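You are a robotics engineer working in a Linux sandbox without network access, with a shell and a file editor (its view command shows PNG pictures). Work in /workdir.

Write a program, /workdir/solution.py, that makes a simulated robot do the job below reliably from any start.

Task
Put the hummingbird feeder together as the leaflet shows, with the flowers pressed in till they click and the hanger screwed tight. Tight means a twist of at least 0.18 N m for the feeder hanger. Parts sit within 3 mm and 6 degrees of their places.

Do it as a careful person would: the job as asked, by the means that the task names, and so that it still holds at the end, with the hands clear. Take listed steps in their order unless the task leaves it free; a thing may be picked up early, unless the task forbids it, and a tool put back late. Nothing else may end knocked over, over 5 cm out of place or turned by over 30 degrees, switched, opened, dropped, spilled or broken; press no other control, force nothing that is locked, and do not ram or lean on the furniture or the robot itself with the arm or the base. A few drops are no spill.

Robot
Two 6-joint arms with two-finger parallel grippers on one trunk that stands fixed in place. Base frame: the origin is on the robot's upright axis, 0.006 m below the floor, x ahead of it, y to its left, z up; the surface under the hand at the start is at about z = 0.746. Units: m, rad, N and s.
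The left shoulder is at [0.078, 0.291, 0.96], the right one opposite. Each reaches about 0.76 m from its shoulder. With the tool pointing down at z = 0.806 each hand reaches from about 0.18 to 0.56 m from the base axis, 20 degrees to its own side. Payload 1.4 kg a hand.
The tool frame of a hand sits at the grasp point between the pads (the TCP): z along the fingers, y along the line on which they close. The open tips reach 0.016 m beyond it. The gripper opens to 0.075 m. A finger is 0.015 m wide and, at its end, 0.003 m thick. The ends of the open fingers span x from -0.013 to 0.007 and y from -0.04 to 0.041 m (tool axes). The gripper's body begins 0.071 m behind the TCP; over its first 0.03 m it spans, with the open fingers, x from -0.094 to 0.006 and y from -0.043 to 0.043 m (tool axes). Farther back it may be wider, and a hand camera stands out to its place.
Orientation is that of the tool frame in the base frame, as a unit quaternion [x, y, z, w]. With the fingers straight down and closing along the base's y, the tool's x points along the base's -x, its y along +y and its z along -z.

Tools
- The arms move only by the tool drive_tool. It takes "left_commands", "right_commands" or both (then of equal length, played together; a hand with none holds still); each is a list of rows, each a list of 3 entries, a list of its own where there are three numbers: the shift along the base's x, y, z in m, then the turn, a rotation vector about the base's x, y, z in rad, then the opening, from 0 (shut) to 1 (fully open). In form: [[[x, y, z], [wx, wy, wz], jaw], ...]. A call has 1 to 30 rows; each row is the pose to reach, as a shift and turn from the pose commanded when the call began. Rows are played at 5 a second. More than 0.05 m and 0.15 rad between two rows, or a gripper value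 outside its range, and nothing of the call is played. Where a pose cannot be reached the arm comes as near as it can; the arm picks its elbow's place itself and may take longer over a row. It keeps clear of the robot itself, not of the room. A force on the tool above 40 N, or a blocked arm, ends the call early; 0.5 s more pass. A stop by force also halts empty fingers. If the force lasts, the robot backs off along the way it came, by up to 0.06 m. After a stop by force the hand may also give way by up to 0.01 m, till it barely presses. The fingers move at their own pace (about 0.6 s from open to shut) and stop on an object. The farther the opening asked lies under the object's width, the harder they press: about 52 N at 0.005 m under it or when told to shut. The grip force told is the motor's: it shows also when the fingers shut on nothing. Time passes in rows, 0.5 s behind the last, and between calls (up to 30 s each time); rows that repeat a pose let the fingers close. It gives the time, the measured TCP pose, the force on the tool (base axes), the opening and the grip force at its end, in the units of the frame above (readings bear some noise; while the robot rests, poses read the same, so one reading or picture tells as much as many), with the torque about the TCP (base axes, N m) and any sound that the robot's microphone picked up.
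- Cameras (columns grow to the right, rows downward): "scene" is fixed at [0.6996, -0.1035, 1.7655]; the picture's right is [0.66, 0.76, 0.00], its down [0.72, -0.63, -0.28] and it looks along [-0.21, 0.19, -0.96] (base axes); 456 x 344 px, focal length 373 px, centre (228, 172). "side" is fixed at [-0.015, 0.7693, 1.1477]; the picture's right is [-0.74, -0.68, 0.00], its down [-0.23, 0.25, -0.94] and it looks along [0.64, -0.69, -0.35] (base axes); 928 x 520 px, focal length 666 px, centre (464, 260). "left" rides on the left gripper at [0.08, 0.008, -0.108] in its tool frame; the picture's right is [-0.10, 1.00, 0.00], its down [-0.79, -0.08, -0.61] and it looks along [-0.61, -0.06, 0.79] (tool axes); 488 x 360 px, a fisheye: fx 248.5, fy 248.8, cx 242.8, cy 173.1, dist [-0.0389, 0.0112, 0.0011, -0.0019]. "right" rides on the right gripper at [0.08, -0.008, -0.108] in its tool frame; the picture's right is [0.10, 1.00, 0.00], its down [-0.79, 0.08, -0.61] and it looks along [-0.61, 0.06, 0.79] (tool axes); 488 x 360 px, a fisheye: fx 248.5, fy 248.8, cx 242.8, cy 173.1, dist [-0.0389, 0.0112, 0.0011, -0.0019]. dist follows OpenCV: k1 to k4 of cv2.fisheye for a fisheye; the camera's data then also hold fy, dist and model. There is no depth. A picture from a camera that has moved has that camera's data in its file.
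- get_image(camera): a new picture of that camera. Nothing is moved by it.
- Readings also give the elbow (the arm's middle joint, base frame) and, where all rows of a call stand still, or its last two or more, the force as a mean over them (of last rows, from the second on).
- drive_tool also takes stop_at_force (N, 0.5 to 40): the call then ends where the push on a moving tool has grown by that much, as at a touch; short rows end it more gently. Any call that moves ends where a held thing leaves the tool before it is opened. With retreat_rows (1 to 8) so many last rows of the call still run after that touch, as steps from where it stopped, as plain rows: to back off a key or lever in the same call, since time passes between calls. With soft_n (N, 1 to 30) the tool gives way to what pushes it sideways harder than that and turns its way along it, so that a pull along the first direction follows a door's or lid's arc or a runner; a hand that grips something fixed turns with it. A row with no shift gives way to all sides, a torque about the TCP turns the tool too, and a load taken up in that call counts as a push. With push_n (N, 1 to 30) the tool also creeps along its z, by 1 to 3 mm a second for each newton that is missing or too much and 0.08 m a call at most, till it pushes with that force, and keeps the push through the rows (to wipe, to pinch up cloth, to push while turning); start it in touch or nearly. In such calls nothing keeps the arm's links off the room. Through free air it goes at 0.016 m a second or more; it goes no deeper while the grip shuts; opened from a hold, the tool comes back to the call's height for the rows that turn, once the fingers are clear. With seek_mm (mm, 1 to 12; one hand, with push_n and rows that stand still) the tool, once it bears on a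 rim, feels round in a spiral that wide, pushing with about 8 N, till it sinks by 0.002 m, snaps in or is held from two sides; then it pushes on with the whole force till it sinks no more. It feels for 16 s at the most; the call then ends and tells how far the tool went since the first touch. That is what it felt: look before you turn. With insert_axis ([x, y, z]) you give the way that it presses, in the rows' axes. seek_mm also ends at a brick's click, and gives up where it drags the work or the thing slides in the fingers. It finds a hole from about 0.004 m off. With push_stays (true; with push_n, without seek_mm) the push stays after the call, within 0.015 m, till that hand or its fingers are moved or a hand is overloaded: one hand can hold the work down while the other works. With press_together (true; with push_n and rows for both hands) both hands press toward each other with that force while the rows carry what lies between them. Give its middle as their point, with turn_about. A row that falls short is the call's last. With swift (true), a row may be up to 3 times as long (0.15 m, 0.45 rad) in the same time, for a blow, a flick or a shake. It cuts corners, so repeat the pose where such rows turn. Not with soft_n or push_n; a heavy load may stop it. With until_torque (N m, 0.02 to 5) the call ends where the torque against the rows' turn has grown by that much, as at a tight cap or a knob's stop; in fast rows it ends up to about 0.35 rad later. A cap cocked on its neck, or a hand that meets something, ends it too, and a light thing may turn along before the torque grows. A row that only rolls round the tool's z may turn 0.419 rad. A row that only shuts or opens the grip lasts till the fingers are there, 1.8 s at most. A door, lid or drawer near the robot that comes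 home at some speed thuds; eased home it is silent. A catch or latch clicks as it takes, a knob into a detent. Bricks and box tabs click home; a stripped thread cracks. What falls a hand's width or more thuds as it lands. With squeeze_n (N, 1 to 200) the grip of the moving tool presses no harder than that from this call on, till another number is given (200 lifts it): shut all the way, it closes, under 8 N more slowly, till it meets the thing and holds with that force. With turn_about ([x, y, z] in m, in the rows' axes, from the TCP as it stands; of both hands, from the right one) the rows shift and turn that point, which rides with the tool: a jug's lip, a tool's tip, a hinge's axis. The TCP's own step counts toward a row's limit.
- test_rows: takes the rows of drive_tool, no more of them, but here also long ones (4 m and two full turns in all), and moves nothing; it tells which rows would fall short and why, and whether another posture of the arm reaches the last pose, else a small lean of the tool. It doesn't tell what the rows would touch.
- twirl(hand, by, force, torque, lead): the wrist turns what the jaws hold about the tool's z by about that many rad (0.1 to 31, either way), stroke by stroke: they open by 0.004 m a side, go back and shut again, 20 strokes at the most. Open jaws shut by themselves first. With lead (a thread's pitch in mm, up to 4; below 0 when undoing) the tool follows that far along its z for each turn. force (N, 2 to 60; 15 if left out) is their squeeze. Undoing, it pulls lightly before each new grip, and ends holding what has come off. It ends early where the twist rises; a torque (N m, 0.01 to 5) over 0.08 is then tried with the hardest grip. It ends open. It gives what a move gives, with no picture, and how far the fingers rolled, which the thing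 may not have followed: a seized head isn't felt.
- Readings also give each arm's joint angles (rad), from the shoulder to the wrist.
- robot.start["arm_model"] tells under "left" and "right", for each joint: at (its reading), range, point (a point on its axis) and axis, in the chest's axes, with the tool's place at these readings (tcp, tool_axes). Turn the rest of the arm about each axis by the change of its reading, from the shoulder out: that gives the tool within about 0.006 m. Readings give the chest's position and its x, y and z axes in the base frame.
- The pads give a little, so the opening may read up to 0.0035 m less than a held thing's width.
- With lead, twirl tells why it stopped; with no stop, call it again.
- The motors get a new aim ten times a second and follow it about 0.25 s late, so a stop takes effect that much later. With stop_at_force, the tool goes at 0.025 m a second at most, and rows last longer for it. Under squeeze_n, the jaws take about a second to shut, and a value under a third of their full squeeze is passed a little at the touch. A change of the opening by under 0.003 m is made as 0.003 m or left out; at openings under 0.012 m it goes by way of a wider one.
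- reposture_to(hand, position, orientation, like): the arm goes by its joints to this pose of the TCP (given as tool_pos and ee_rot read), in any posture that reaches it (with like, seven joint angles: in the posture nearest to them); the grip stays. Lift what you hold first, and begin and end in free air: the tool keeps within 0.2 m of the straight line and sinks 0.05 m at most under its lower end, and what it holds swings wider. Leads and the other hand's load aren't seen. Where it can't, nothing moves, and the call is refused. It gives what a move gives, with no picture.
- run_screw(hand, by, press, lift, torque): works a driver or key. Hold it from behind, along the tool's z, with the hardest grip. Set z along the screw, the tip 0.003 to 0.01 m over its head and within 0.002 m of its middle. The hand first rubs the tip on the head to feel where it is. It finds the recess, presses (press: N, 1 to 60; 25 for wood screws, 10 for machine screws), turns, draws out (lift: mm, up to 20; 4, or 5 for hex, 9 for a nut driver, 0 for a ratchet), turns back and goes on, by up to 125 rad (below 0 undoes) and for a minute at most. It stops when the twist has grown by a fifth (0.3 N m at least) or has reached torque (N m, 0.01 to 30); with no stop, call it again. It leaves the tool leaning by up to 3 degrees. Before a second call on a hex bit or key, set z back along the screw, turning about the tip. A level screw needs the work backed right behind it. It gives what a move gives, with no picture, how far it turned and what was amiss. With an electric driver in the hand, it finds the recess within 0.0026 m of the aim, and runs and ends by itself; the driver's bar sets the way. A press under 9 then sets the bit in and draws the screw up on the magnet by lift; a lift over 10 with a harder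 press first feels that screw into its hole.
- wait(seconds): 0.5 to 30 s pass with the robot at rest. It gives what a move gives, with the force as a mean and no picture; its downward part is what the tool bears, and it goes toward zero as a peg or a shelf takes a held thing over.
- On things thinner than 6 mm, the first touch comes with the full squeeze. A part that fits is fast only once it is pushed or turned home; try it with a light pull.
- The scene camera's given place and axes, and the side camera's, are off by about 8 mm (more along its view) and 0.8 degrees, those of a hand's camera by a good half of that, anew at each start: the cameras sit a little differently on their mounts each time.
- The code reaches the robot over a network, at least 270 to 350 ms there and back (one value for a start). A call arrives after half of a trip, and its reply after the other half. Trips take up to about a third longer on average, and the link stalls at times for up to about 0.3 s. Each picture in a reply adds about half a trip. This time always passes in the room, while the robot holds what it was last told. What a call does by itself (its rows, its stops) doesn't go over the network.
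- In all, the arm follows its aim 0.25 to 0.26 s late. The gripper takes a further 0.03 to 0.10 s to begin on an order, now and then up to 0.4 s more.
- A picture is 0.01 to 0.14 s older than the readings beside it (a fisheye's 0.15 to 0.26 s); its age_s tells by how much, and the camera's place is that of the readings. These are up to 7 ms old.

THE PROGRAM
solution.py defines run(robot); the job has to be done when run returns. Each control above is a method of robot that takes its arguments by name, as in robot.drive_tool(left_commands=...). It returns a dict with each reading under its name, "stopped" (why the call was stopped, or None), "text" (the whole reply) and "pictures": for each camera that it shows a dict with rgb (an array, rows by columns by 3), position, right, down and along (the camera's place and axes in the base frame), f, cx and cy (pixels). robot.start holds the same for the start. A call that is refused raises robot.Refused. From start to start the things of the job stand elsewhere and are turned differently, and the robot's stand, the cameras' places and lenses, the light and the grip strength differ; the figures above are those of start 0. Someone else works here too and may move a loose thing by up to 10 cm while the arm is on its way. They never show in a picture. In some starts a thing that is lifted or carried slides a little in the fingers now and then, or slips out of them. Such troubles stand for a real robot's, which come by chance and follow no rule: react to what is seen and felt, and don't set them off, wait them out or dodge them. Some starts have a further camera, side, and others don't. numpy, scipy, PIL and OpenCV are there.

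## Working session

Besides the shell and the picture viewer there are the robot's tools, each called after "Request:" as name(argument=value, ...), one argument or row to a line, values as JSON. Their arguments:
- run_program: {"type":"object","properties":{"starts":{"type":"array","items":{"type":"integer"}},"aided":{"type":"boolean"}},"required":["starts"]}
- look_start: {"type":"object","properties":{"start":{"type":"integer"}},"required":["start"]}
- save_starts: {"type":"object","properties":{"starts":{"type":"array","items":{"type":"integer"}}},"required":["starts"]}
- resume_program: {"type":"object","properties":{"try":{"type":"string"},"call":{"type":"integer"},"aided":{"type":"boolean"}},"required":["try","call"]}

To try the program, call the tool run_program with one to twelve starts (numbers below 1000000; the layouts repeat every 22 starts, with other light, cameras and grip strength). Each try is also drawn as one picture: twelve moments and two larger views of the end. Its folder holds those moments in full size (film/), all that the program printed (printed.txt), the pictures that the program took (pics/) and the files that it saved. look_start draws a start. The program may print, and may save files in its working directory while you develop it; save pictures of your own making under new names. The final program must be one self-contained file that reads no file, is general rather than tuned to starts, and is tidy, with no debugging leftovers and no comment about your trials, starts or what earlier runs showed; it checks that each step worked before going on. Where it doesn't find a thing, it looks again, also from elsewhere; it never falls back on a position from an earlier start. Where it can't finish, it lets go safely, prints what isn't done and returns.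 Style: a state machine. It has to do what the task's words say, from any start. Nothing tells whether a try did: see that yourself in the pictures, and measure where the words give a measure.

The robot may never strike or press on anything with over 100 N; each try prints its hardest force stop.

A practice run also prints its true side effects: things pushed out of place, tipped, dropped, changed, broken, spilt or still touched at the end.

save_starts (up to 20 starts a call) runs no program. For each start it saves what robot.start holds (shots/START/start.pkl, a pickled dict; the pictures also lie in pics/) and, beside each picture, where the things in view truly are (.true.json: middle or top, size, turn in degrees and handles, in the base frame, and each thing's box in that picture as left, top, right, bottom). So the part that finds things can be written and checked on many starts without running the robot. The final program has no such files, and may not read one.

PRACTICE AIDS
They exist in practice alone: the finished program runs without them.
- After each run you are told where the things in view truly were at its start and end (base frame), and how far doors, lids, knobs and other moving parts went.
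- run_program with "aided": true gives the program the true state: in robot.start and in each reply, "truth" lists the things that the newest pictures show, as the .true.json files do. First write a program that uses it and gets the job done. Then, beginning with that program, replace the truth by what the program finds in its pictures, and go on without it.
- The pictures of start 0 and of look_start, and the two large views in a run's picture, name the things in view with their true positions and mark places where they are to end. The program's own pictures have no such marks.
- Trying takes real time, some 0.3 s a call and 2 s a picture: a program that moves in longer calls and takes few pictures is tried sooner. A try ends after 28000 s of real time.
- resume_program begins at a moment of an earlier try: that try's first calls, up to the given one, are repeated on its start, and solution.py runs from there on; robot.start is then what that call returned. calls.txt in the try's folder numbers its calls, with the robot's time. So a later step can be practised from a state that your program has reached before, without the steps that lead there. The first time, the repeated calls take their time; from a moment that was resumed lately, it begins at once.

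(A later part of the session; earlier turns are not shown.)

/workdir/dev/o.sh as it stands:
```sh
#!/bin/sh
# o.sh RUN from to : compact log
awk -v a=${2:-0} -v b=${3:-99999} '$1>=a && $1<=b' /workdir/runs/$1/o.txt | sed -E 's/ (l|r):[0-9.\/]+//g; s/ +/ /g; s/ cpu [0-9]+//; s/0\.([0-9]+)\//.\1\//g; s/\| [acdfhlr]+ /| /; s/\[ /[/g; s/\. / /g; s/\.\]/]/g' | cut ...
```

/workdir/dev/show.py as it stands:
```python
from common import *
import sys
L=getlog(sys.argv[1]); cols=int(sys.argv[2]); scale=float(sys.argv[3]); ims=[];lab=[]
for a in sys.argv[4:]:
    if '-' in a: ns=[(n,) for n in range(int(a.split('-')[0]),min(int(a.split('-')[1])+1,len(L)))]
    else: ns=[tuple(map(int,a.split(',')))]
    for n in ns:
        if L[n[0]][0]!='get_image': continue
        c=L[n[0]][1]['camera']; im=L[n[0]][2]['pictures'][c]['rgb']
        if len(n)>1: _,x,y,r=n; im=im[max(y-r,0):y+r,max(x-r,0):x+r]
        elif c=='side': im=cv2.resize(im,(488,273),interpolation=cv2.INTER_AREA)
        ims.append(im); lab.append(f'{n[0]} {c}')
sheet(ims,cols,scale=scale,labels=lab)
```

Request:
run_program(
  starts=[23,26,27,30,31,33,35,37,38,41,42,24],
  aided=true,
)

```text
start 23: the program ran to its end; ended at 871 s after 461 calls; force stops 0; side effects: none; picture: runs/023_start23/film.png
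truly, at the start (base frame, m): feeder dish middle [0.477, 0.077, 0.775], turned -88.0 degrees; feeder cover middle [0.49, 0.303, 0.75], turned -60.0 degrees; ant guard middle [0.425, -0.314, 0.743], turned -163.0 degrees; feeder flower middle [0.697, -0.206, 0.746], turned -32.0 degrees; feeder flower middle [0.57, -0.054, 0.746], turned -128.0 degrees; feeder flower middle [0.645, -0.03, 0.746], turned 26.0 degrees; feeder flower middle [0.65, -0.097, 0.746], turned 143.0 degrees; feeder flower middle [0.384, -0.239, 0.746], turned -129.0 degrees; feeder hanger middle [0.405, -0.104, 0.744], turned -45.0 degrees
truly, at the end (base frame, m): feeder dish middle [0.316, 0.03, 0.775], turned -124.0 degrees; feeder cover middle [0.317, 0.03, 0.773], turned -127.0 degrees; ant guard middle [0.316, 0.03, 0.797], turned -142.0 degrees; feeder flower middle [0.274, 0.045, 0.77], turned -8.0 degrees; feeder flower middle [0.36, 0.043, 0.77], turned -133.0 degrees; feeder flower middle [0.318, 0.075, 0.77], turned 25.0 degrees; feeder flower middle [0.342, -0.007, 0.77], turned -158.0 degrees; feeder flower middle [0.289, -0.006, 0.77], turned -119.0 degrees; feeder hanger middle [0.316, 0.03, 0.842], turned -25.0 degrees
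grasp: stopped in row 7 (left hand): the held thing left the tool; the commanded pose is now the measured one
insert: stopped in row 5 (right hand): the held thing left the tool; the commanded pose is now the measured one
set_down: stopped in row 11 (right hand): the held thing left the tool; the commanded pose is now the measured one
The feeder is put together.

start 26: the program ran to its end; ended at 1082 s after 540 calls; force stops 0; side effects: none; picture: runs/023_start26/film.png
truly, at the start (base frame, m): feeder dish middle [0.503, 0.139, 0.774], turned 176.0 degrees; feeder cover middle [0.398, 0.366, 0.749], turned 119.0 degrees; ant guard middle [0.538, -0.024, 0.742], turned -143.0 degrees; feeder flower middle [0.484, -0.281, 0.745], turned 119.0 degrees; feeder flower middle [0.529, -0.145, 0.745], turned 102.0 degrees; feeder flower middle [0.647, -0.262, 0.745], turned 119.0 degrees; feeder flower middle [0.726, -0.092, 0.745], turned -6.0 degrees; feeder flower middle [0.34, -0.072, 0.745], turned -45.0 degrees; feeder hanger middle [0.419, -0.05, 0.743], turned -31.0 degrees
truly, at the end (base frame, m): feeder dish middle [0.302, 0.065, 0.774], turned 118.0 degrees; feeder cover middle [0.302, 0.065, 0.772], turned 31.0 degrees; ant guard middle [0.302, 0.066, 0.796], turned -140.0 degrees; feeder flower middle [0.292, 0.109, 0.768], turned -177.0 degrees; feeder flower middle [0.285, 0.024, 0.768], turned 118.0 degrees; feeder flower middle [0.341, 0.088, 0.768], turned 167.0 degrees; feeder flower middle [0.257, 0.069, 0.768], turned 29.0 degrees; feeder flower middle [0.336, 0.035, 0.768], turned -59.0 degrees; feeder hanger middle [0.302, 0.065, 0.84], turned 60.0 degrees
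grasp: the flower is not between the fingers
approach: no way to take up the flower
insert: stopped in row 4 (left hand): the held thing left the tool; the commanded pose is now the measured one
The feeder is put together.

start 27: the program ran to its end; ended at 751 s after 404 calls; force stops 0; side effects: none; picture: runs/023_start27/film.png
truly, at the start (base frame, m): feeder dish middle [0.54, 0.209, 0.774], turned 91.0 degrees; feeder cover middle [0.536, 0.422, 0.749], turned 70.0 degrees; ant guard middle [0.51, -0.017, 0.742], turned -32.0 degrees; feeder flower middle [0.291, 0.061, 0.745], turned -15.0 degrees; feeder flower middle [0.515, 0.057, 0.745], turned -159.0 degrees; feeder flower middle [0.471, -0.207, 0.745], turned 160.0 degrees; feeder flower middle [0.361, 0.158, 0.745], turned 158.0 degrees; feeder flower middle [0.372, -0.144, 0.745], turned 105.0 degrees; feeder hanger middle [0.378, -0.253, 0.743], turned -38.0 degrees
truly, at the end (base frame, m): feeder dish middle [0.353, 0.312, 0.774], turned 46.0 degrees; feeder cover middle [0.352, 0.312, 0.772], turned -8.0 degrees; ant guard middle [0.352, 0.312, 0.796], turned -62.0 degrees; feeder flower middle [0.397, 0.306, 0.769], turned 1.0 degrees; feeder flower middle [0.32, 0.343, 0.769], turned -160.0 degrees; feeder flower middle [0.313, 0.291, 0.769], turned -171.0 degrees; feeder flower middle [0.36, 0.268, 0.769], turned 128.0 degrees; feeder flower middle [0.372, 0.353, 0.769], turned 91.0 degrees; feeder hanger middle [0.353, 0.312, 0.841], turned 91.0 degrees
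The feeder is put together.

start 30: the program ran to its end; ended at 765 s after 414 calls; force stops 0; side effects: none; picture: runs/023_start30/film.png
truly, at the start (base frame, m): feeder dish middle [0.469, -0.039, 0.789], turned 60.0 degrees; feeder cover middle [0.534, 0.217, 0.764], turned -106.0 degrees; ant guard middle [0.52, -0.228, 0.757], turned -26.0 degrees; feeder flower middle [0.452, -0.383, 0.76], turned -19.0 degrees; feeder flower middle [0.577, -0.358, 0.76], turned -104.0 degrees; feeder flower middle [0.603, -0.233, 0.76], turned 158.0 degrees; feeder flower middle [0.686, -0.284, 0.76], turned -123.0 degrees; feeder flower middle [0.692, -0.177, 0.76], turned -32.0 degrees; feeder hanger middle [0.554, -0.428, 0.758], turned 169.0 degrees
truly, at the end (base frame, m): feeder dish middle [0.334, -0.019, 0.789], turned 39.0 degrees; feeder cover middle [0.334, -0.019, 0.787], turned -178.0 degrees; ant guard middle [0.334, -0.019, 0.811], turned -32.0 degrees; feeder flower middle [0.371, -0.044, 0.784], turned 81.0 degrees; feeder flower middle [0.369, 0.009, 0.784], turned -96.0 degrees; feeder flower middle [0.289, -0.02, 0.784], turned -177.0 degrees; feeder flower middle [0.322, -0.062, 0.784], turned -109.0 degrees; feeder flower middle [0.318, 0.024, 0.784], turned -23.0 degrees; feeder hanger middle [0.334, -0.019, 0.856], turned 149.0 degrees
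The feeder is put together.

start 31: the program ran to its end; ended at 961 s after 487 calls; force stops 0; side effects: none; picture: runs/023_start31/film.png
truly, at the start (base frame, m): feeder dish middle [0.622, 0.173, 0.773], turned 0.0 degrees; feeder cover middle [0.582, 0.402, 0.748], turned 53.0 degrees; ant guard middle [0.605, -0.02, 0.741], turned 171.0 degrees; feeder flower middle [0.396, -0.163, 0.744], turned 60.0 degrees; feeder flower middle [0.347, 0.022, 0.744], turned 68.0 degrees; feeder flower middle [0.56, -0.233, 0.744], turned -164.0 degrees; feeder flower middle [0.524, -0.253, 0.744], turned -22.0 degrees; feeder flower middle [0.322, -0.299, 0.744], turned 172.0 degrees; feeder hanger middle [0.407, 0.164, 0.742], turned 19.0 degrees
truly, at the end (base frame, m): feeder dish middle [0.363, 0.357, 0.773], turned -38.0 degrees; feeder cover middle [0.363, 0.357, 0.771], turned -21.0 degrees; ant guard middle [0.363, 0.358, 0.795], turned 145.0 degrees; feeder flower middle [0.361, 0.312, 0.767], turned 37.0 degrees; feeder flower middle [0.339, 0.395, 0.767], turned 50.0 degrees; feeder flower middle [0.391, 0.392, 0.767], turned -160.0 degrees; feeder flower middle [0.32, 0.345, 0.767], turned 92.0 degrees; feeder flower middle [0.405, 0.341, 0.767], turned -138.0 degrees; feeder hanger middle [0.363, 0.357, 0.839], turned 108.0 degrees
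The feeder is put together.

start 33: the program ran to its end; ended at 816 s after 425 calls; force stops 0; side effects: none; picture: runs/023_start33/film.png
truly, at the start (base frame, m): feeder dish middle [0.486, 0.085, 0.777], turned -35.0 degrees; feeder cover middle [0.387, 0.342, 0.752], turned 4.0 degrees; ant guard middle [0.596, -0.156, 0.744], turned -139.0 degrees; feeder flower middle [0.379, -0.096, 0.748], turned 47.0 degrees; feeder flower middle [0.607, -0.233, 0.748], turned -19.0 degrees; feeder flower middle [0.38, -0.403, 0.748], turned -6.0 degrees; feeder flower middle [0.282, -0.193, 0.748], turned -132.0 degrees; feeder flower middle [0.536, -0.289, 0.748], turned 36.0 degrees; feeder hanger middle [0.5, -0.12, 0.746], turned -167.0 degrees
truly, at the end (base frame, m): feeder dish middle [0.314, 0.052, 0.777], turned -64.0 degrees; feeder cover middle [0.315, 0.052, 0.775], turned -58.0 degrees; ant guard middle [0.315, 0.052, 0.798], turned -107.0 degrees; feeder flower middle [0.358, 0.063, 0.771], turned 53.0 degrees; feeder flower middle [0.273, 0.069, 0.771], turned 103.0 degrees; feeder flower middle [0.318, 0.097, 0.771], turned 60.0 degrees; feeder flower middle [0.286, 0.017, 0.771], turned -140.0 degrees; feeder flower middle [0.339, 0.014, 0.771], turned 119.0 degrees; feeder hanger middle [0.314, 0.052, 0.843], turned -57.0 degrees
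The feeder is put together.

start 35: the program ran to its end; ended at 930 s after 492 calls; force stops 0; side effects: none; picture: runs/023_start35/film.png
truly, at the start (base frame, m): feeder dish middle [0.574, 0.073, 0.78], turned 76.0 degrees; feeder cover middle [0.542, 0.38, 0.755], turned 9.0 degrees; ant guard middle [0.647, -0.104, 0.747], turned 154.0 degrees; feeder flower middle [0.382, -0.315, 0.751], turned -26.0 degrees; feeder flower middle [0.541, -0.231, 0.751], turned -59.0 degrees; feeder flower middle [0.29, -0.068, 0.751], turned -152.0 degrees; feeder flower middle [0.403, 0.021, 0.751], turned 157.0 degrees; feeder flower middle [0.293, 0.052, 0.751], turned 147.0 degrees; feeder hanger middle [0.296, -0.307, 0.749], turned 18.0 degrees
truly, at the end (base frame, m): feeder dish middle [0.329, 0.163, 0.78], turned 27.0 degrees; feeder cover middle [0.328, 0.164, 0.778], turned -64.0 degrees; ant guard middle [0.328, 0.163, 0.801], turned 166.0 degrees; feeder flower middle [0.296, 0.133, 0.774], turned 1.0 degrees; feeder flower middle [0.289, 0.185, 0.774], turned 71.0 degrees; feeder flower middle [0.348, 0.124, 0.774], turned -169.0 degrees; feeder flower middle [0.336, 0.208, 0.774], turned 138.0 degrees; feeder flower middle [0.373, 0.171, 0.774], turned 159.0 degrees; feeder hanger middle [0.329, 0.163, 0.846], turned -120.0 degrees
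insert: stopped in row 5 (left hand): the held thing left the tool; the commanded pose is now the measured one
The feeder is put together.

start 37: the program ran to its end; ended at 977 s after 495 calls; force stops 0; side effects: none; picture: runs/023_start37/film.png
truly, at the start (base frame, m): feeder dish middle [0.419, 0.133, 0.79], turned 15.0 degrees; feeder cover middle [0.55, 0.345, 0.765], turned 14.0 degrees; ant guard middle [0.688, -0.037, 0.758], turned 162.0 degrees; feeder flower middle [0.382, -0.221, 0.761], turned -13.0 degrees; feeder flower middle [0.618, 0.095, 0.761], turned 92.0 degrees; feeder flower middle [0.575, 0.04, 0.761], turned -37.0 degrees; feeder flower middle [0.361, -0.077, 0.761], turned -150.0 degrees; feeder flower middle [0.545, -0.22, 0.761], turned -132.0 degrees; feeder hanger middle [0.342, -0.274, 0.759], turned -119.0 degrees
truly, at the end (base frame, m): feeder dish middle [0.386, 0.115, 0.79], turned 27.0 degrees; feeder cover middle [0.386, 0.115, 0.788], turned -7.0 degrees; ant guard middle [0.385, 0.115, 0.812], turned -153.0 degrees; feeder flower middle [0.394, 0.071, 0.785], turned 45.0 degrees; feeder flower middle [0.353, 0.146, 0.785], turned 105.0 degrees; feeder flower middle [0.43, 0.11, 0.785], turned -38.0 degrees; feeder flower middle [0.346, 0.093, 0.785], turned -117.0 degrees; feeder flower middle [0.404, 0.156, 0.785], turned -45.0 degrees; feeder hanger middle [0.386, 0.115, 0.857], turned 4.0 degrees
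approach: the flower is not where it was
The feeder is put together.

start 38: the program ran to its end; ended at 999 s after 513 calls; force stops 0; side effects: none; picture: runs/023_start38/film.png
truly, at the start (base frame, m): feeder dish middle [0.487, 0.082, 0.78], turned 23.0 degrees; feeder cover middle [0.515, 0.315, 0.755], turned 15.0 degrees; ant guard middle [0.581, -0.082, 0.748], turned 104.0 degrees; feeder flower middle [0.377, -0.167, 0.751], turned 53.0 degrees; feeder flower middle [0.459, -0.239, 0.748], turned -67.0 degrees; feeder flower middle [0.313, -0.227, 0.751], turned 6.0 degrees; feeder flower middle [0.68, -0.274, 0.751], turned 143.0 degrees; feeder flower middle [0.649, -0.06, 0.751], turned -1.0 degrees; feeder hanger middle [0.566, -0.24, 0.749], turned 31.0 degrees
truly, at the end (base frame, m): feeder dish middle [0.327, 0.01, 0.78], turned -15.0 degrees; feeder cover middle [0.327, 0.01, 0.778], turned -55.0 degrees; ant guard middle [0.327, 0.01, 0.801], turned 97.0 degrees; feeder flower middle [0.37, 0.023, 0.774], turned 58.0 degrees; feeder flower middle [0.328, 0.055, 0.774], turned -27.0 degrees; feeder flower middle [0.3, -0.026, 0.774], turned -5.0 degrees; feeder flower middle [0.353, -0.027, 0.774], turned -135.0 degrees; feeder flower middle [0.285, 0.025, 0.774], turned 19.0 degrees; feeder hanger middle [0.327, 0.01, 0.846], turned 164.0 degrees
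insert: the hanger has slid in the fingers
The feeder is put together.

start 41: the program ran to its end; ended at 1153 s after 623 calls; force stops 0; side effects: none; picture: runs/023_start41/film.png
truly, at the start (base frame, m): feeder dish middle [0.603, -0.033, 0.786], turned -104.0 degrees; feeder cover middle [0.5, 0.343, 0.761], turned -65.0 degrees; ant guard middle [0.383, -0.265, 0.754], turned 103.0 degrees; feeder flower middle [0.574, 0.163, 0.757], turned -14.0 degrees; feeder flower middle [0.567, 0.209, 0.757], turned -1.0 degrees; feeder flower middle [0.271, -0.124, 0.757], turned 162.0 degrees; feeder flower middle [0.369, -0.141, 0.757], turned 112.0 degrees; feeder flower middle [0.395, 0.181, 0.757], turned 174.0 degrees; feeder hanger middle [0.607, -0.263, 0.755], turned 26.0 degrees
truly, at the end (base frame, m): feeder dish middle [0.293, 0.015, 0.786], turned -93.0 degrees; feeder cover middle [0.293, 0.015, 0.784], turned -131.0 degrees; ant guard middle [0.293, 0.015, 0.808], turned 144.0 degrees; feeder flower middle [0.337, 0.025, 0.78], turned -18.0 degrees; feeder flower middle [0.252, 0.033, 0.78], turned 146.0 degrees; feeder flower middle [0.316, -0.024, 0.78], turned 172.0 degrees; feeder flower middle [0.297, 0.06, 0.78], turned 120.0 degrees; feeder flower middle [0.263, -0.019, 0.78], turned 95.0 degrees; feeder hanger middle [0.293, 0.015, 0.852], turned 153.0 degrees
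grasp: the flower is not between the fingers
grasp: the flower is not between the fingers
grasp: the flower is not between the fingers
grasp: the flower is not between the fingers
The feeder is put together.

start 42: the program ran to its end; ended at 624 s after 364 calls; force stops 0; side effects: none; picture: runs/023_start42/film.png
truly, at the start (base frame, m): feeder dish middle [0.417, 0.178, 0.78], turned 2.0 degrees; feeder cover middle [0.656, 0.352, 0.755], turned -119.0 degrees; ant guard middle [0.567, 0.186, 0.748], turned -101.0 degrees; feeder flower middle [0.588, 0.048, 0.751], turned 155.0 degrees; feeder flower middle [0.424, -0.055, 0.751], turned 122.0 degrees; feeder flower middle [0.375, 0.03, 0.751], turned -137.0 degrees; feeder flower middle [0.725, 0.02, 0.751], turned 61.0 degrees; feeder flower middle [0.492, -0.039, 0.751], turned -17.0 degrees; feeder hanger middle [0.425, -0.18, 0.749], turned -120.0 degrees
truly, at the end (base frame, m): feeder dish middle [0.411, 0.178, 0.78], turned 2.0 degrees; feeder cover middle [0.412, 0.177, 0.778], turned -142.0 degrees; ant guard middle [0.567, 0.186, 0.748], turned -101.0 degrees; feeder flower middle [0.375, 0.203, 0.774], turned 151.0 degrees; feeder flower middle [0.427, 0.135, 0.774], turned 139.0 degrees; feeder flower middle [0.457, 0.179, 0.774], turned -108.0 degrees; feeder flower middle [0.768, 0.008, 0.751], turned 90.0 degrees; feeder flower middle [0.376, 0.15, 0.774], turned 14.0 degrees; feeder hanger middle [0.425, -0.18, 0.749], turned -120.0 degrees
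approach: the flower is not where it was
grasp: the flower is not between the fingers
approach: no way to take up the flower
approach: no way to take up the flower
approach: no way to take up the flower
approach: no way to take up the flower
approach: no way to take up the flower
approach: no way to take up the flower
approach: no way to take up the flower
approach: no way to take up the flower
approach: no way to take up the flower
approach: no way to take up the flower
approach: no way to take up the flower
approach: no way to take up the flower
approach: no way to take up the flower
approach: no way to take up the flower
approach: no way to take up the flower
approach: no way to take up the flower
approach: no way to take up the flower
approach: no way to take up the flower
approach: no way to take up the flower
approach: no way to take up the flower
approach: no way to take up the flower
approach: no way to take up the flower
approach: no way to take up the flower
Not done: flower, ant guard, hanger

start 24: the program ran to its end; ended at 1095 s after 626 calls; force stops 0; side effects: none; picture: runs/023_start24/film.png
truly, at the start (base frame, m): feeder dish middle [0.49, -0.049, 0.786], turned 84.0 degrees; feeder cover middle [0.557, 0.22, 0.761], turned -96.0 degrees; ant guard middle [0.575, -0.434, 0.753], turned 156.0 degrees; feeder flower middle [0.518, -0.185, 0.757], turned -111.0 degrees; feeder flower middle [0.434, -0.416, 0.757], turned 87.0 degrees; feeder flower middle [0.744, -0.135, 0.757], turned -86.0 degrees; feeder flower middle [0.361, -0.205, 0.757], turned -26.0 degrees; feeder flower middle [0.746, -0.068, 0.757], turned -141.0 degrees; feeder hanger middle [0.599, -0.282, 0.755], turned -10.0 degrees
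truly, at the end (base frame, m): feeder dish middle [0.338, -0.042, 0.786], turned 82.0 degrees; feeder cover middle [0.337, -0.042, 0.784], turned -135.0 degrees; ant guard middle [0.337, -0.043, 0.807], turned -161.0 degrees; feeder flower middle [0.305, -0.074, 0.78], turned -159.0 degrees; feeder flower middle [0.345, 0.002, 0.78], turned 147.0 degrees; feeder flower middle [0.297, -0.022, 0.78], turned -87.0 degrees; feeder flower middle [0.382, -0.035, 0.78], turned -13.0 degrees; feeder flower middle [0.358, -0.082, 0.78], turned -176.0 degrees; feeder hanger middle [0.338, -0.042, 0.852], turned 12.0 degrees
grasp: the flower is not between the fingers
grasp: the flower is not between the fingers
grasp: the flower is not between the fingers
grasp: the flower is not between the fingers
grasp: the flower is not between the fingers
grasp: the flower is not between the fingers
The feeder is put together.
```

```bash
cd /workdir/dev; for r in 42 26 24 41; do echo "#### $r"; ./o.sh 023_start$r | grep -v "no way" | grep -B9 -A4 -E "not between|not where it was" | grep -vE "== (CHOOSE|SEARCH)|push 0" | cut -c1-150 | head -70; done
```

```text
#### 42
173 look l80 d73 c80 a85 F85 f81 f80 f81 | [378 148 781] t1 e[0 -1 7] T0
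174 scout scene l76 r77 d93 c92 a86 | miss [379 148 781] t1 e[1 -1 7] T0
174 == APPROACH flower t 311
177 removed flower [589 46 747]
177 adopt? flower 0.88 [565 114 758] 179
177 scout left l86 r73 f67 f89 | miss -
177 removed flower [589 46 747]
177 !! SETBACK approach the flower is not where it was
177 pick flower l [589 46 768] y-30 p30 t0 r0 g20 c0.2
177 == RECOVER flower t 325
181 scout left l84 r76 a84 f83 h78 f65 | miss -
--
182 scout scene l75 r76 d95 c98 a91 | miss -
182 == APPROACH flower t 335
184 scout left r92 F91 | miss [728 17 758] t0 e[3 -3 7] T0
184 pinch flower l [728 17 766] y-31 p58 t0 r44 g9 c9.2
184 == GRASP flower t 341
186 look r92 F88 | [731 19 758] t1 e[3 -3 7] T0
188 look r91 F85 | [731 19 758] t1 e[3 -3 7] T2
191 look r93 F0! | [731 19 758] t1 e[-37 11 7] T180
191 !! SETBACK grasp the flower is not between the fingers
191 == RECOVER flower t 351
196 adopt? flower 0.79 [771 5 757] 180
196 scout left l86 r79 F27! f82 | miss [731 19 758] t1 e[-37 11 7] T180
#### 26
120 look l88 d88 c95 r79 F82 a83 h73 f64 | [353 59 768] t1 e[2 -3 -0] T0
121 scout scene l79 r89 d96 a99 | miss [353 60 768] t1 e[2 -2 -0] T0
121 == APPROACH flower t 225
124 adopt? flower 0.83 [486 -285 744] 0
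124 scout right r76 d84 F84 a74 f78 h81 f40! | miss [486 -285 744] t0 e[2 -4 -1] T0
124 pick flower r [485 -285 755] y30 p20 t0 r0 g20 c0.2
124 == GRASP flower t 236
126 look r77 d82 F0! a75 h83 f41! | [486 -285 744] t0 e[-40 81 1] T72
126 !! SETBACK grasp the flower is not between the fingers
126 == RECOVER flower t 241
130 removed flower [486 -285 733]
130 scout right r73 a84 f84 f75 f64 | miss -
#### 24
247 scout scene l77 r86 d90 a92 | miss [290 -28 783] t1 e[-3 1 3] T0
247 == APPROACH flower t 434
250 scout right l66 F88 | miss [745 -70 759] t0 e[-1 -2 2] T0
250 pinch flower r [745 -70 767] y27 p56 t0 r-20 g20 c6.0
250 == GRASP flower t 448
252 look l71 F86 | [745 -70 759] t0 e[-1 -2 2] T0
257 look l72 F75 | [745 -70 759] t0 e[-1 -2 2] T0
262 look l72 F79 | [745 -70 759] t0 e[-1 -2 2] T0
267 look l71 F74 | [745 -70 759] t0 e[-1 -2 2] T0
267 !! SETBACK grasp the flower is not between the fingers
267 == RECOVER flower t 469
272 scout right l69 F72 | miss [745 -70 759] t0 e[-1 -2 2] T0
--
273 scout scene l77 r84 d95 c97 a94 | miss [745 -70 759] t0 e[-1 -2 2] T0
273 == APPROACH flower t 477
275 scout right l66 F74 | miss [745 -70 759] t0 e[-1 -2 2] T0
275 pinch flower r [745 -70 767] y11 p56 t0 r20 g20 c6.0
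275 == GRASP flower t 482
280 look l72 F79 | [745 -70 759] t0 e[-1 -2 2] T0
285 look l73 F68 | [745 -70 759] t0 e[-1 -2 2] T0
290 look l74 F74 | [745 -70 759] t0 e[-1 -2 2] T0
290 !! SETBACK grasp the flower is not between the fingers
290 == RECOVER flower t 501
295 scout right l67 F79 | miss [745 -70 759] t0 e[-1 -2 2] T0
--
296 scout scene l76 r84 d96 c96 a92 | miss [745 -70 759] t0 e[-1 -2 2] T0
296 == APPROACH flower t 509
298 scout right l72 F83 | miss [745 -70 759] t0 e[-1 -2 2] T0
298 pinch flower r [745 -70 765] y19 p56 t0 r0 g20 c6.6
298 == GRASP flower t 514
303 look l75 F78 | [745 -70 759] t0 e[-1 -2 2] T0
308 look l76 F77 | [745 -70 759] t0 e[-1 -2 2] T0
313 look l76 F76 | [745 -70 759] t0 e[-1 -2 2] T0
313 !! SETBACK grasp the flower is not between the fingers
313 == RECOVER flower t 534
318 scout right l65 F72 | miss [745 -70 759] t0 e[-1 -2 2] T0
--
319 scout scene l77 r85 d96 c92 a92 | miss [745 -70 759] t0 e[-1 -2 2] T0
319 == APPROACH flower t 541
321 scout right l67 F89 | miss [745 -70 759] t0 e[-1 -2 2] T0
321 pinch flower r [745 -70 767] y27 p56 t0 r-20 g20 c7.4
321 == GRASP flower t 546
326 look l73 F80 | [745 -70 759] t0 e[-1 -2 2] T0
331 look l72 F82 | [745 -70 759] t0 e[-1 -2 2] T0
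336 look l70 F80 | [745 -70 759] t0 e[-1 -2 2] T0
336 !! SETBACK grasp the flower is not between the fingers
336 == RECOVER flower t 566
341 scout right l64 F83 | miss [745 -70 759] t0 e[-1 -2 2] T0
--
342 scout scene l77 r85 d96 c96 a93 | miss [745 -70 759] t0 e[-1 -2 2] T0
342 == APPROACH flower t 574
344 scout right l68 F82 | miss [745 -70 759] t0 e[-1 -2 2] T0
344 pinch flower r [745 -70 767] y11 p56 t0 r20 g20 c7.4
344 == GRASP flower t 579
349 look l72 F76 | [745 -70 759] t0 e[-1 -2 2] T0
354 look l74 F72 | [745 -70 759] t0 e[-1 -2 2] T0
359 look l75 F75 | [745 -70 759] t0 e[-1 -2 2] T0
359 !! SETBACK grasp the flower is not between the fingers
359 == RECOVER flower t 598
364 scout right l65 F73 | miss [745 -70 759] t0 e[-1 -2 2] T0
--
365 scout scene l75 r84 d96 c97 a90 | miss [745 -70 759] t0 e[-1 -2 2] T0
365 == APPROACH flower t 606
367 scout right l72 F84 | miss [745 -70 759] t0 e[-1 -2 2] T0
367 pinch flower r [745 -70 765] y19 p56 t0 r0 g20 c8.0
367 == GRASP flower t 611
372 look l76 F66 | [745 -70 759] t0 e[-1 -2 2] T0
377 look l75 F75 | [745 -70 759] t0 e[-1 -2 2] T0
382 look l74 F67 | [745 -70 759] t0 e[-1 -2 2] T0
382 !! SETBACK grasp the flower is not between the fingers
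#### 41
180 look d88 c94 r78 F88 f79 a83 | [280 -25 779] t2 e[-1 3 -1] T0
181 scout scene l80 r74 d88 a88 | miss [280 -26 779] t2 e[-1 2 -1] T0
181 == APPROACH flower t 314
183 scout left l75 F84 f85 | miss [570 208 755] t0 e[3 -1 -2] T0
183 pick flower l [570 208 765] y-15 p15 t0 r0 g20 c0.2
183 == GRASP flower t 320
185 look F0! f87 | [570 209 755] t0 e[-4 46 -2] T0
185 !! SETBACK grasp the flower is not between the fingers
185 == RECOVER flower t 324
189 removed flower [570 209 744]
189 adopt? flower 0.83 [659 169 755] 180
--
275 look r90 d85 F80 f90 | [312 -162 753] t72 e[-1 -0 -2] T72
276 BUMP dev [-0.3 0.1 6.8] F [1 -1 5] M -0.01
277 BUMP dev [-0.3 0.1 6.9] F [-0 -0 6] M -0.03
278 BUMP dev [-0.4 0.2 6.6] F [0 -0 7] M 0.01
279 BUMP dev [-0.3 0.1 6.8] F [0 0 6] M -0.03
280 look r90 d85 F78 f89 | [312 -162 753] t72 e[-1 -0 -2] T72
283 BUMP dev [0.1 -0.2 7.1] F [1 1 6] M 0.07
284 BUMP dev [-0.0 -0.2 7.1] F [1 1 7] M 0.03
285 look r92 d85 F79 f89 | [312 -162 753] t72 e[-1 -0 -2] T72
285 !! SETBACK grasp the flower is not between the fingers
285 == RECOVER flower t 500
290 scout right d71 r74 c74 a80 F79 f83 f79 f75 f80 h87 | miss [312 -162 753] t72 e[-1 -0 -2] T72
--
302 BUMP dev [0.7 1.2 6.6] F [-1 0 7] M 0.0
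303 BUMP dev [0.5 1.0 6.7] F [-0 -0 6] M -0.01
304 BUMP dev [0.6 0.8 6.7] F [-1 0 6] M 0.01
305 look r91 d86 F79 f87 | [312 -162 753] t72 e[-1 -0 -2] T72
306 BUMP dev [1.0 0.3 7.1] F [0 -0 6] M 0.03
307 BUMP dev [0.4 0.7 7.1] F [0 1 7] M 0.0
308 BUMP dev [0.4 0.7 7.0] F [0 0 6] M 0.0
309 BUMP dev [0.3 1.0 7.0] F [0 0 6] M 0.03
310 look r93 d86 F80 f89 | [312 -162 753] t72 e[-1 -0 -2] T72
310 !! SETBACK grasp the flower is not between the fingers
310 == RECOVER flower t 538
315 scout right l92 r86 d77 c81 a83 F70 f76 h84 f60 | miss [312 -162 753] t72 e[-1 -0 -2] T72
--
323 BUMP dev [-0.2 -0.7 6.9] F [1 -0 6] M 0.02
324 BUMP dev [-0.2 -0.7 6.9] F [0 -0 6] M 0.03
325 look r91 d88 F67 f91 | [312 -162 753] t72 e[-1 -0 -2] T72
326 BUMP dev [-0.2 -0.7 7.1] F [-1 -0 6] M -0.03
327 BUMP dev [-0.2 -0.7 7.1] F [0 0 5] M -0.07
330 look r92 d87 F69 f90 | [312 -162 753] t72 e[-1 -0 -2] T72
331 BUMP dev [-0.3 -0.7 7.1] F [-1 -0 6] M -0.12
334 BUMP dev [-0.1 -0.6 7.2] F [0 -0 6] M -0.08
335 look r92 d87 F70 f90 | [312 -162 753] t72 e[-1 -0 -2] T72
335 !! SETBACK grasp the flower is not between the fingers
335 == RECOVER flower t 582
340 scout right d72 r75 c78 a77 F69 f84 f81 f79 f79 h86 | miss [312 -162 753] t72 e[-1 -0 -2] T72
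```

```bash
cd /workdir/dev; cat c.py | head -20; python3 c.py 023_start42 183 192 | cut -c1-220; python3 show.py 023_start42 2 2 184 186 188 191; grep -n "class Gripper" -A32 ../src/c_shapes.py; grep -n "FLOWER = \|FLOWER\b" ../src/c_shapes.py | head
```

```text
from common import *
import sys
L=getlog(sys.argv[1])
for i in range(int(sys.argv[2]),int(sys.argv[3])+1):
    n,k,r=L[i]
    if n=='drive_tool':
        h='left' if 'left_commands' in k else 'right'; rows=k[h+'_commands']
        print(i,h[0],len(rows),np.round(np.array(rows[-1][0])*1e3,1),np.array(r[h+'_tool_pos'])*1e3,np.array(r[h+'_joint angles'])[[0,1,3,4,5,6]],r[h+'_wrist_force'],r[h+'_grip_width'])
        if len(sys.argv)>4: print('    ',[l[:400] for l in r['text'].split('\n') if not l.startswith(('left_','right_','chest','t:'))][:3])
183 l 12 [191.7 -44.5 -34.4] [716.9  16.2 822.4] [ 0.435  1.337  0.654  0.134  1.491 -0.833] [-0.9, 1.0, 1.0] 0.047
185 l 11 [  0.6   7.3 -43.2] [719.   21.6 788.3] [ 0.426  1.405  0.658  0.063  1.492 -0.831] [-0.8, -0.2, 1.0] 0.0329
187 l 3 [ 0.8  3.1 -2.7] [719.7  25.  782.9] [ 0.421  1.415  0.651  0.066  1.489 -0.833] [-1.0, 0.6, 0.2] 0.0329
189 l 6 [  2.1   0.5 -13.5] [721.8  25.  771.9] [ 0.421  1.45   0.637  0.033  1.491 -0.836] [-0.3, -0.5, -0.4] 0.0329
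190 l 2 [-0.3  0.3 -1.2] [721.1  25.6 768.1] [ 0.421  1.457  0.632  0.033  1.491 -0.836] [-1.3, -0.5, 0.4] 0.0329
192 l 4 [0.1 0.1 0.1] [722.1  25.  767.6] [ 0.421  1.47   0.609  0.044  1.491 -0.834] [1.2, -1.1, 1.2] 0.0329
216:class Gripper:
217-    """The gripper's solids and its fingers' outline in the tool frame, at one opening."""
218-
219-    name, fold, middle = "gripper", 0, np.zeros(3)
220-    EDGE = np.array([[-58, 0.8, -46.5], [-16.2, 0.2, 1.7], [-3.7, 0.1, 14.9], [6.2, 0.3, 15.8],
221-                     [6.8, 2.7, 15.5], [6.6, 7.6, -11.5], [6.3, 23.0, -47.7]]) * MM
222-    TIP = np.array([[7, 0, 16], [7, 2.7, 16], [-3, 0, 16], [-3, 2.7, 16],
223-                    [7, 0, -11.5], [7, 7.6, -11.5], [-28, 0, -11.5], [-24, 7.6, -11.5]]) * MM
224-    ROOT = np.vstack([TIP[4:], box((7, -60), (0, 24), (-48,)), box((7, -82), (0, 24), (-58, -72))])
225-    BODY = [Hull(box((-94, 6), (-52, 52), (-71, -110))),
226-            Hull(lathe([(32, -110), (32, -200)], 12, (-44, 0))),
227-            Hull(bar(np.array([-20, 0, -118]) * MM, np.array([87, 0, -118]) * MM, 6)),
228-            Hull(np.vstack([box((71, 103), (-20, 20), (-118,)), box((87,), (-20, 20), (-102, -134))]))]
229-
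230-    def __init__(self, width):
231-        self.width = width
232-        self.fingers = [Hull((corners + EY * width / 2) * [1, side, 1])
233-                        for corners in (self.TIP, self.ROOT) for side in (1, -1)]
234-        self.hulls = self.fingers + self.BODY
235-
236-    @cached_property
237-    def points(self):
238-        """Points on its surface, closest together at the fingertips, and round its camera and the wrist."""
239-        camera, wrist = self.BODY[-1], lathe([(80, -135), (80, -198)], 24, (-44, 0))
240-        return np.vstack([hull.skin((4 if i < 2 else 14) * MM) for i, hull in enumerate(self.hulls[:-1])]
241-                         + [camera.centre + 1.15 * (camera.skin(8 * MM) - camera.centre), wrist])
242-
243-    def outline(self, eye, focal):
244-        points, out = [], []
245-        for side in (1, -1):
246-            edge = (self.EDGE + EY * self.width / 2) * [1, side, 1]
247-            for a, b, count in zip(edge, edge[1:], (7, 8, 4, 2, 9, 10)):
248-                p = np.linspace(a, b, count + 2)[1:-1]
174:FLOWER = Shape(
211:COUNTS = {LEAFLET: 1, RACK: 1, COVER: 1, DISH: 1, GUARD: 1, HANGER: 1, FLOWER: 5}
213:SEATS = {COVER: 23 * MM, FLOWER: -10.7 * MM, GUARD: 54 * MM, HANGER: 70 * MM}
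```

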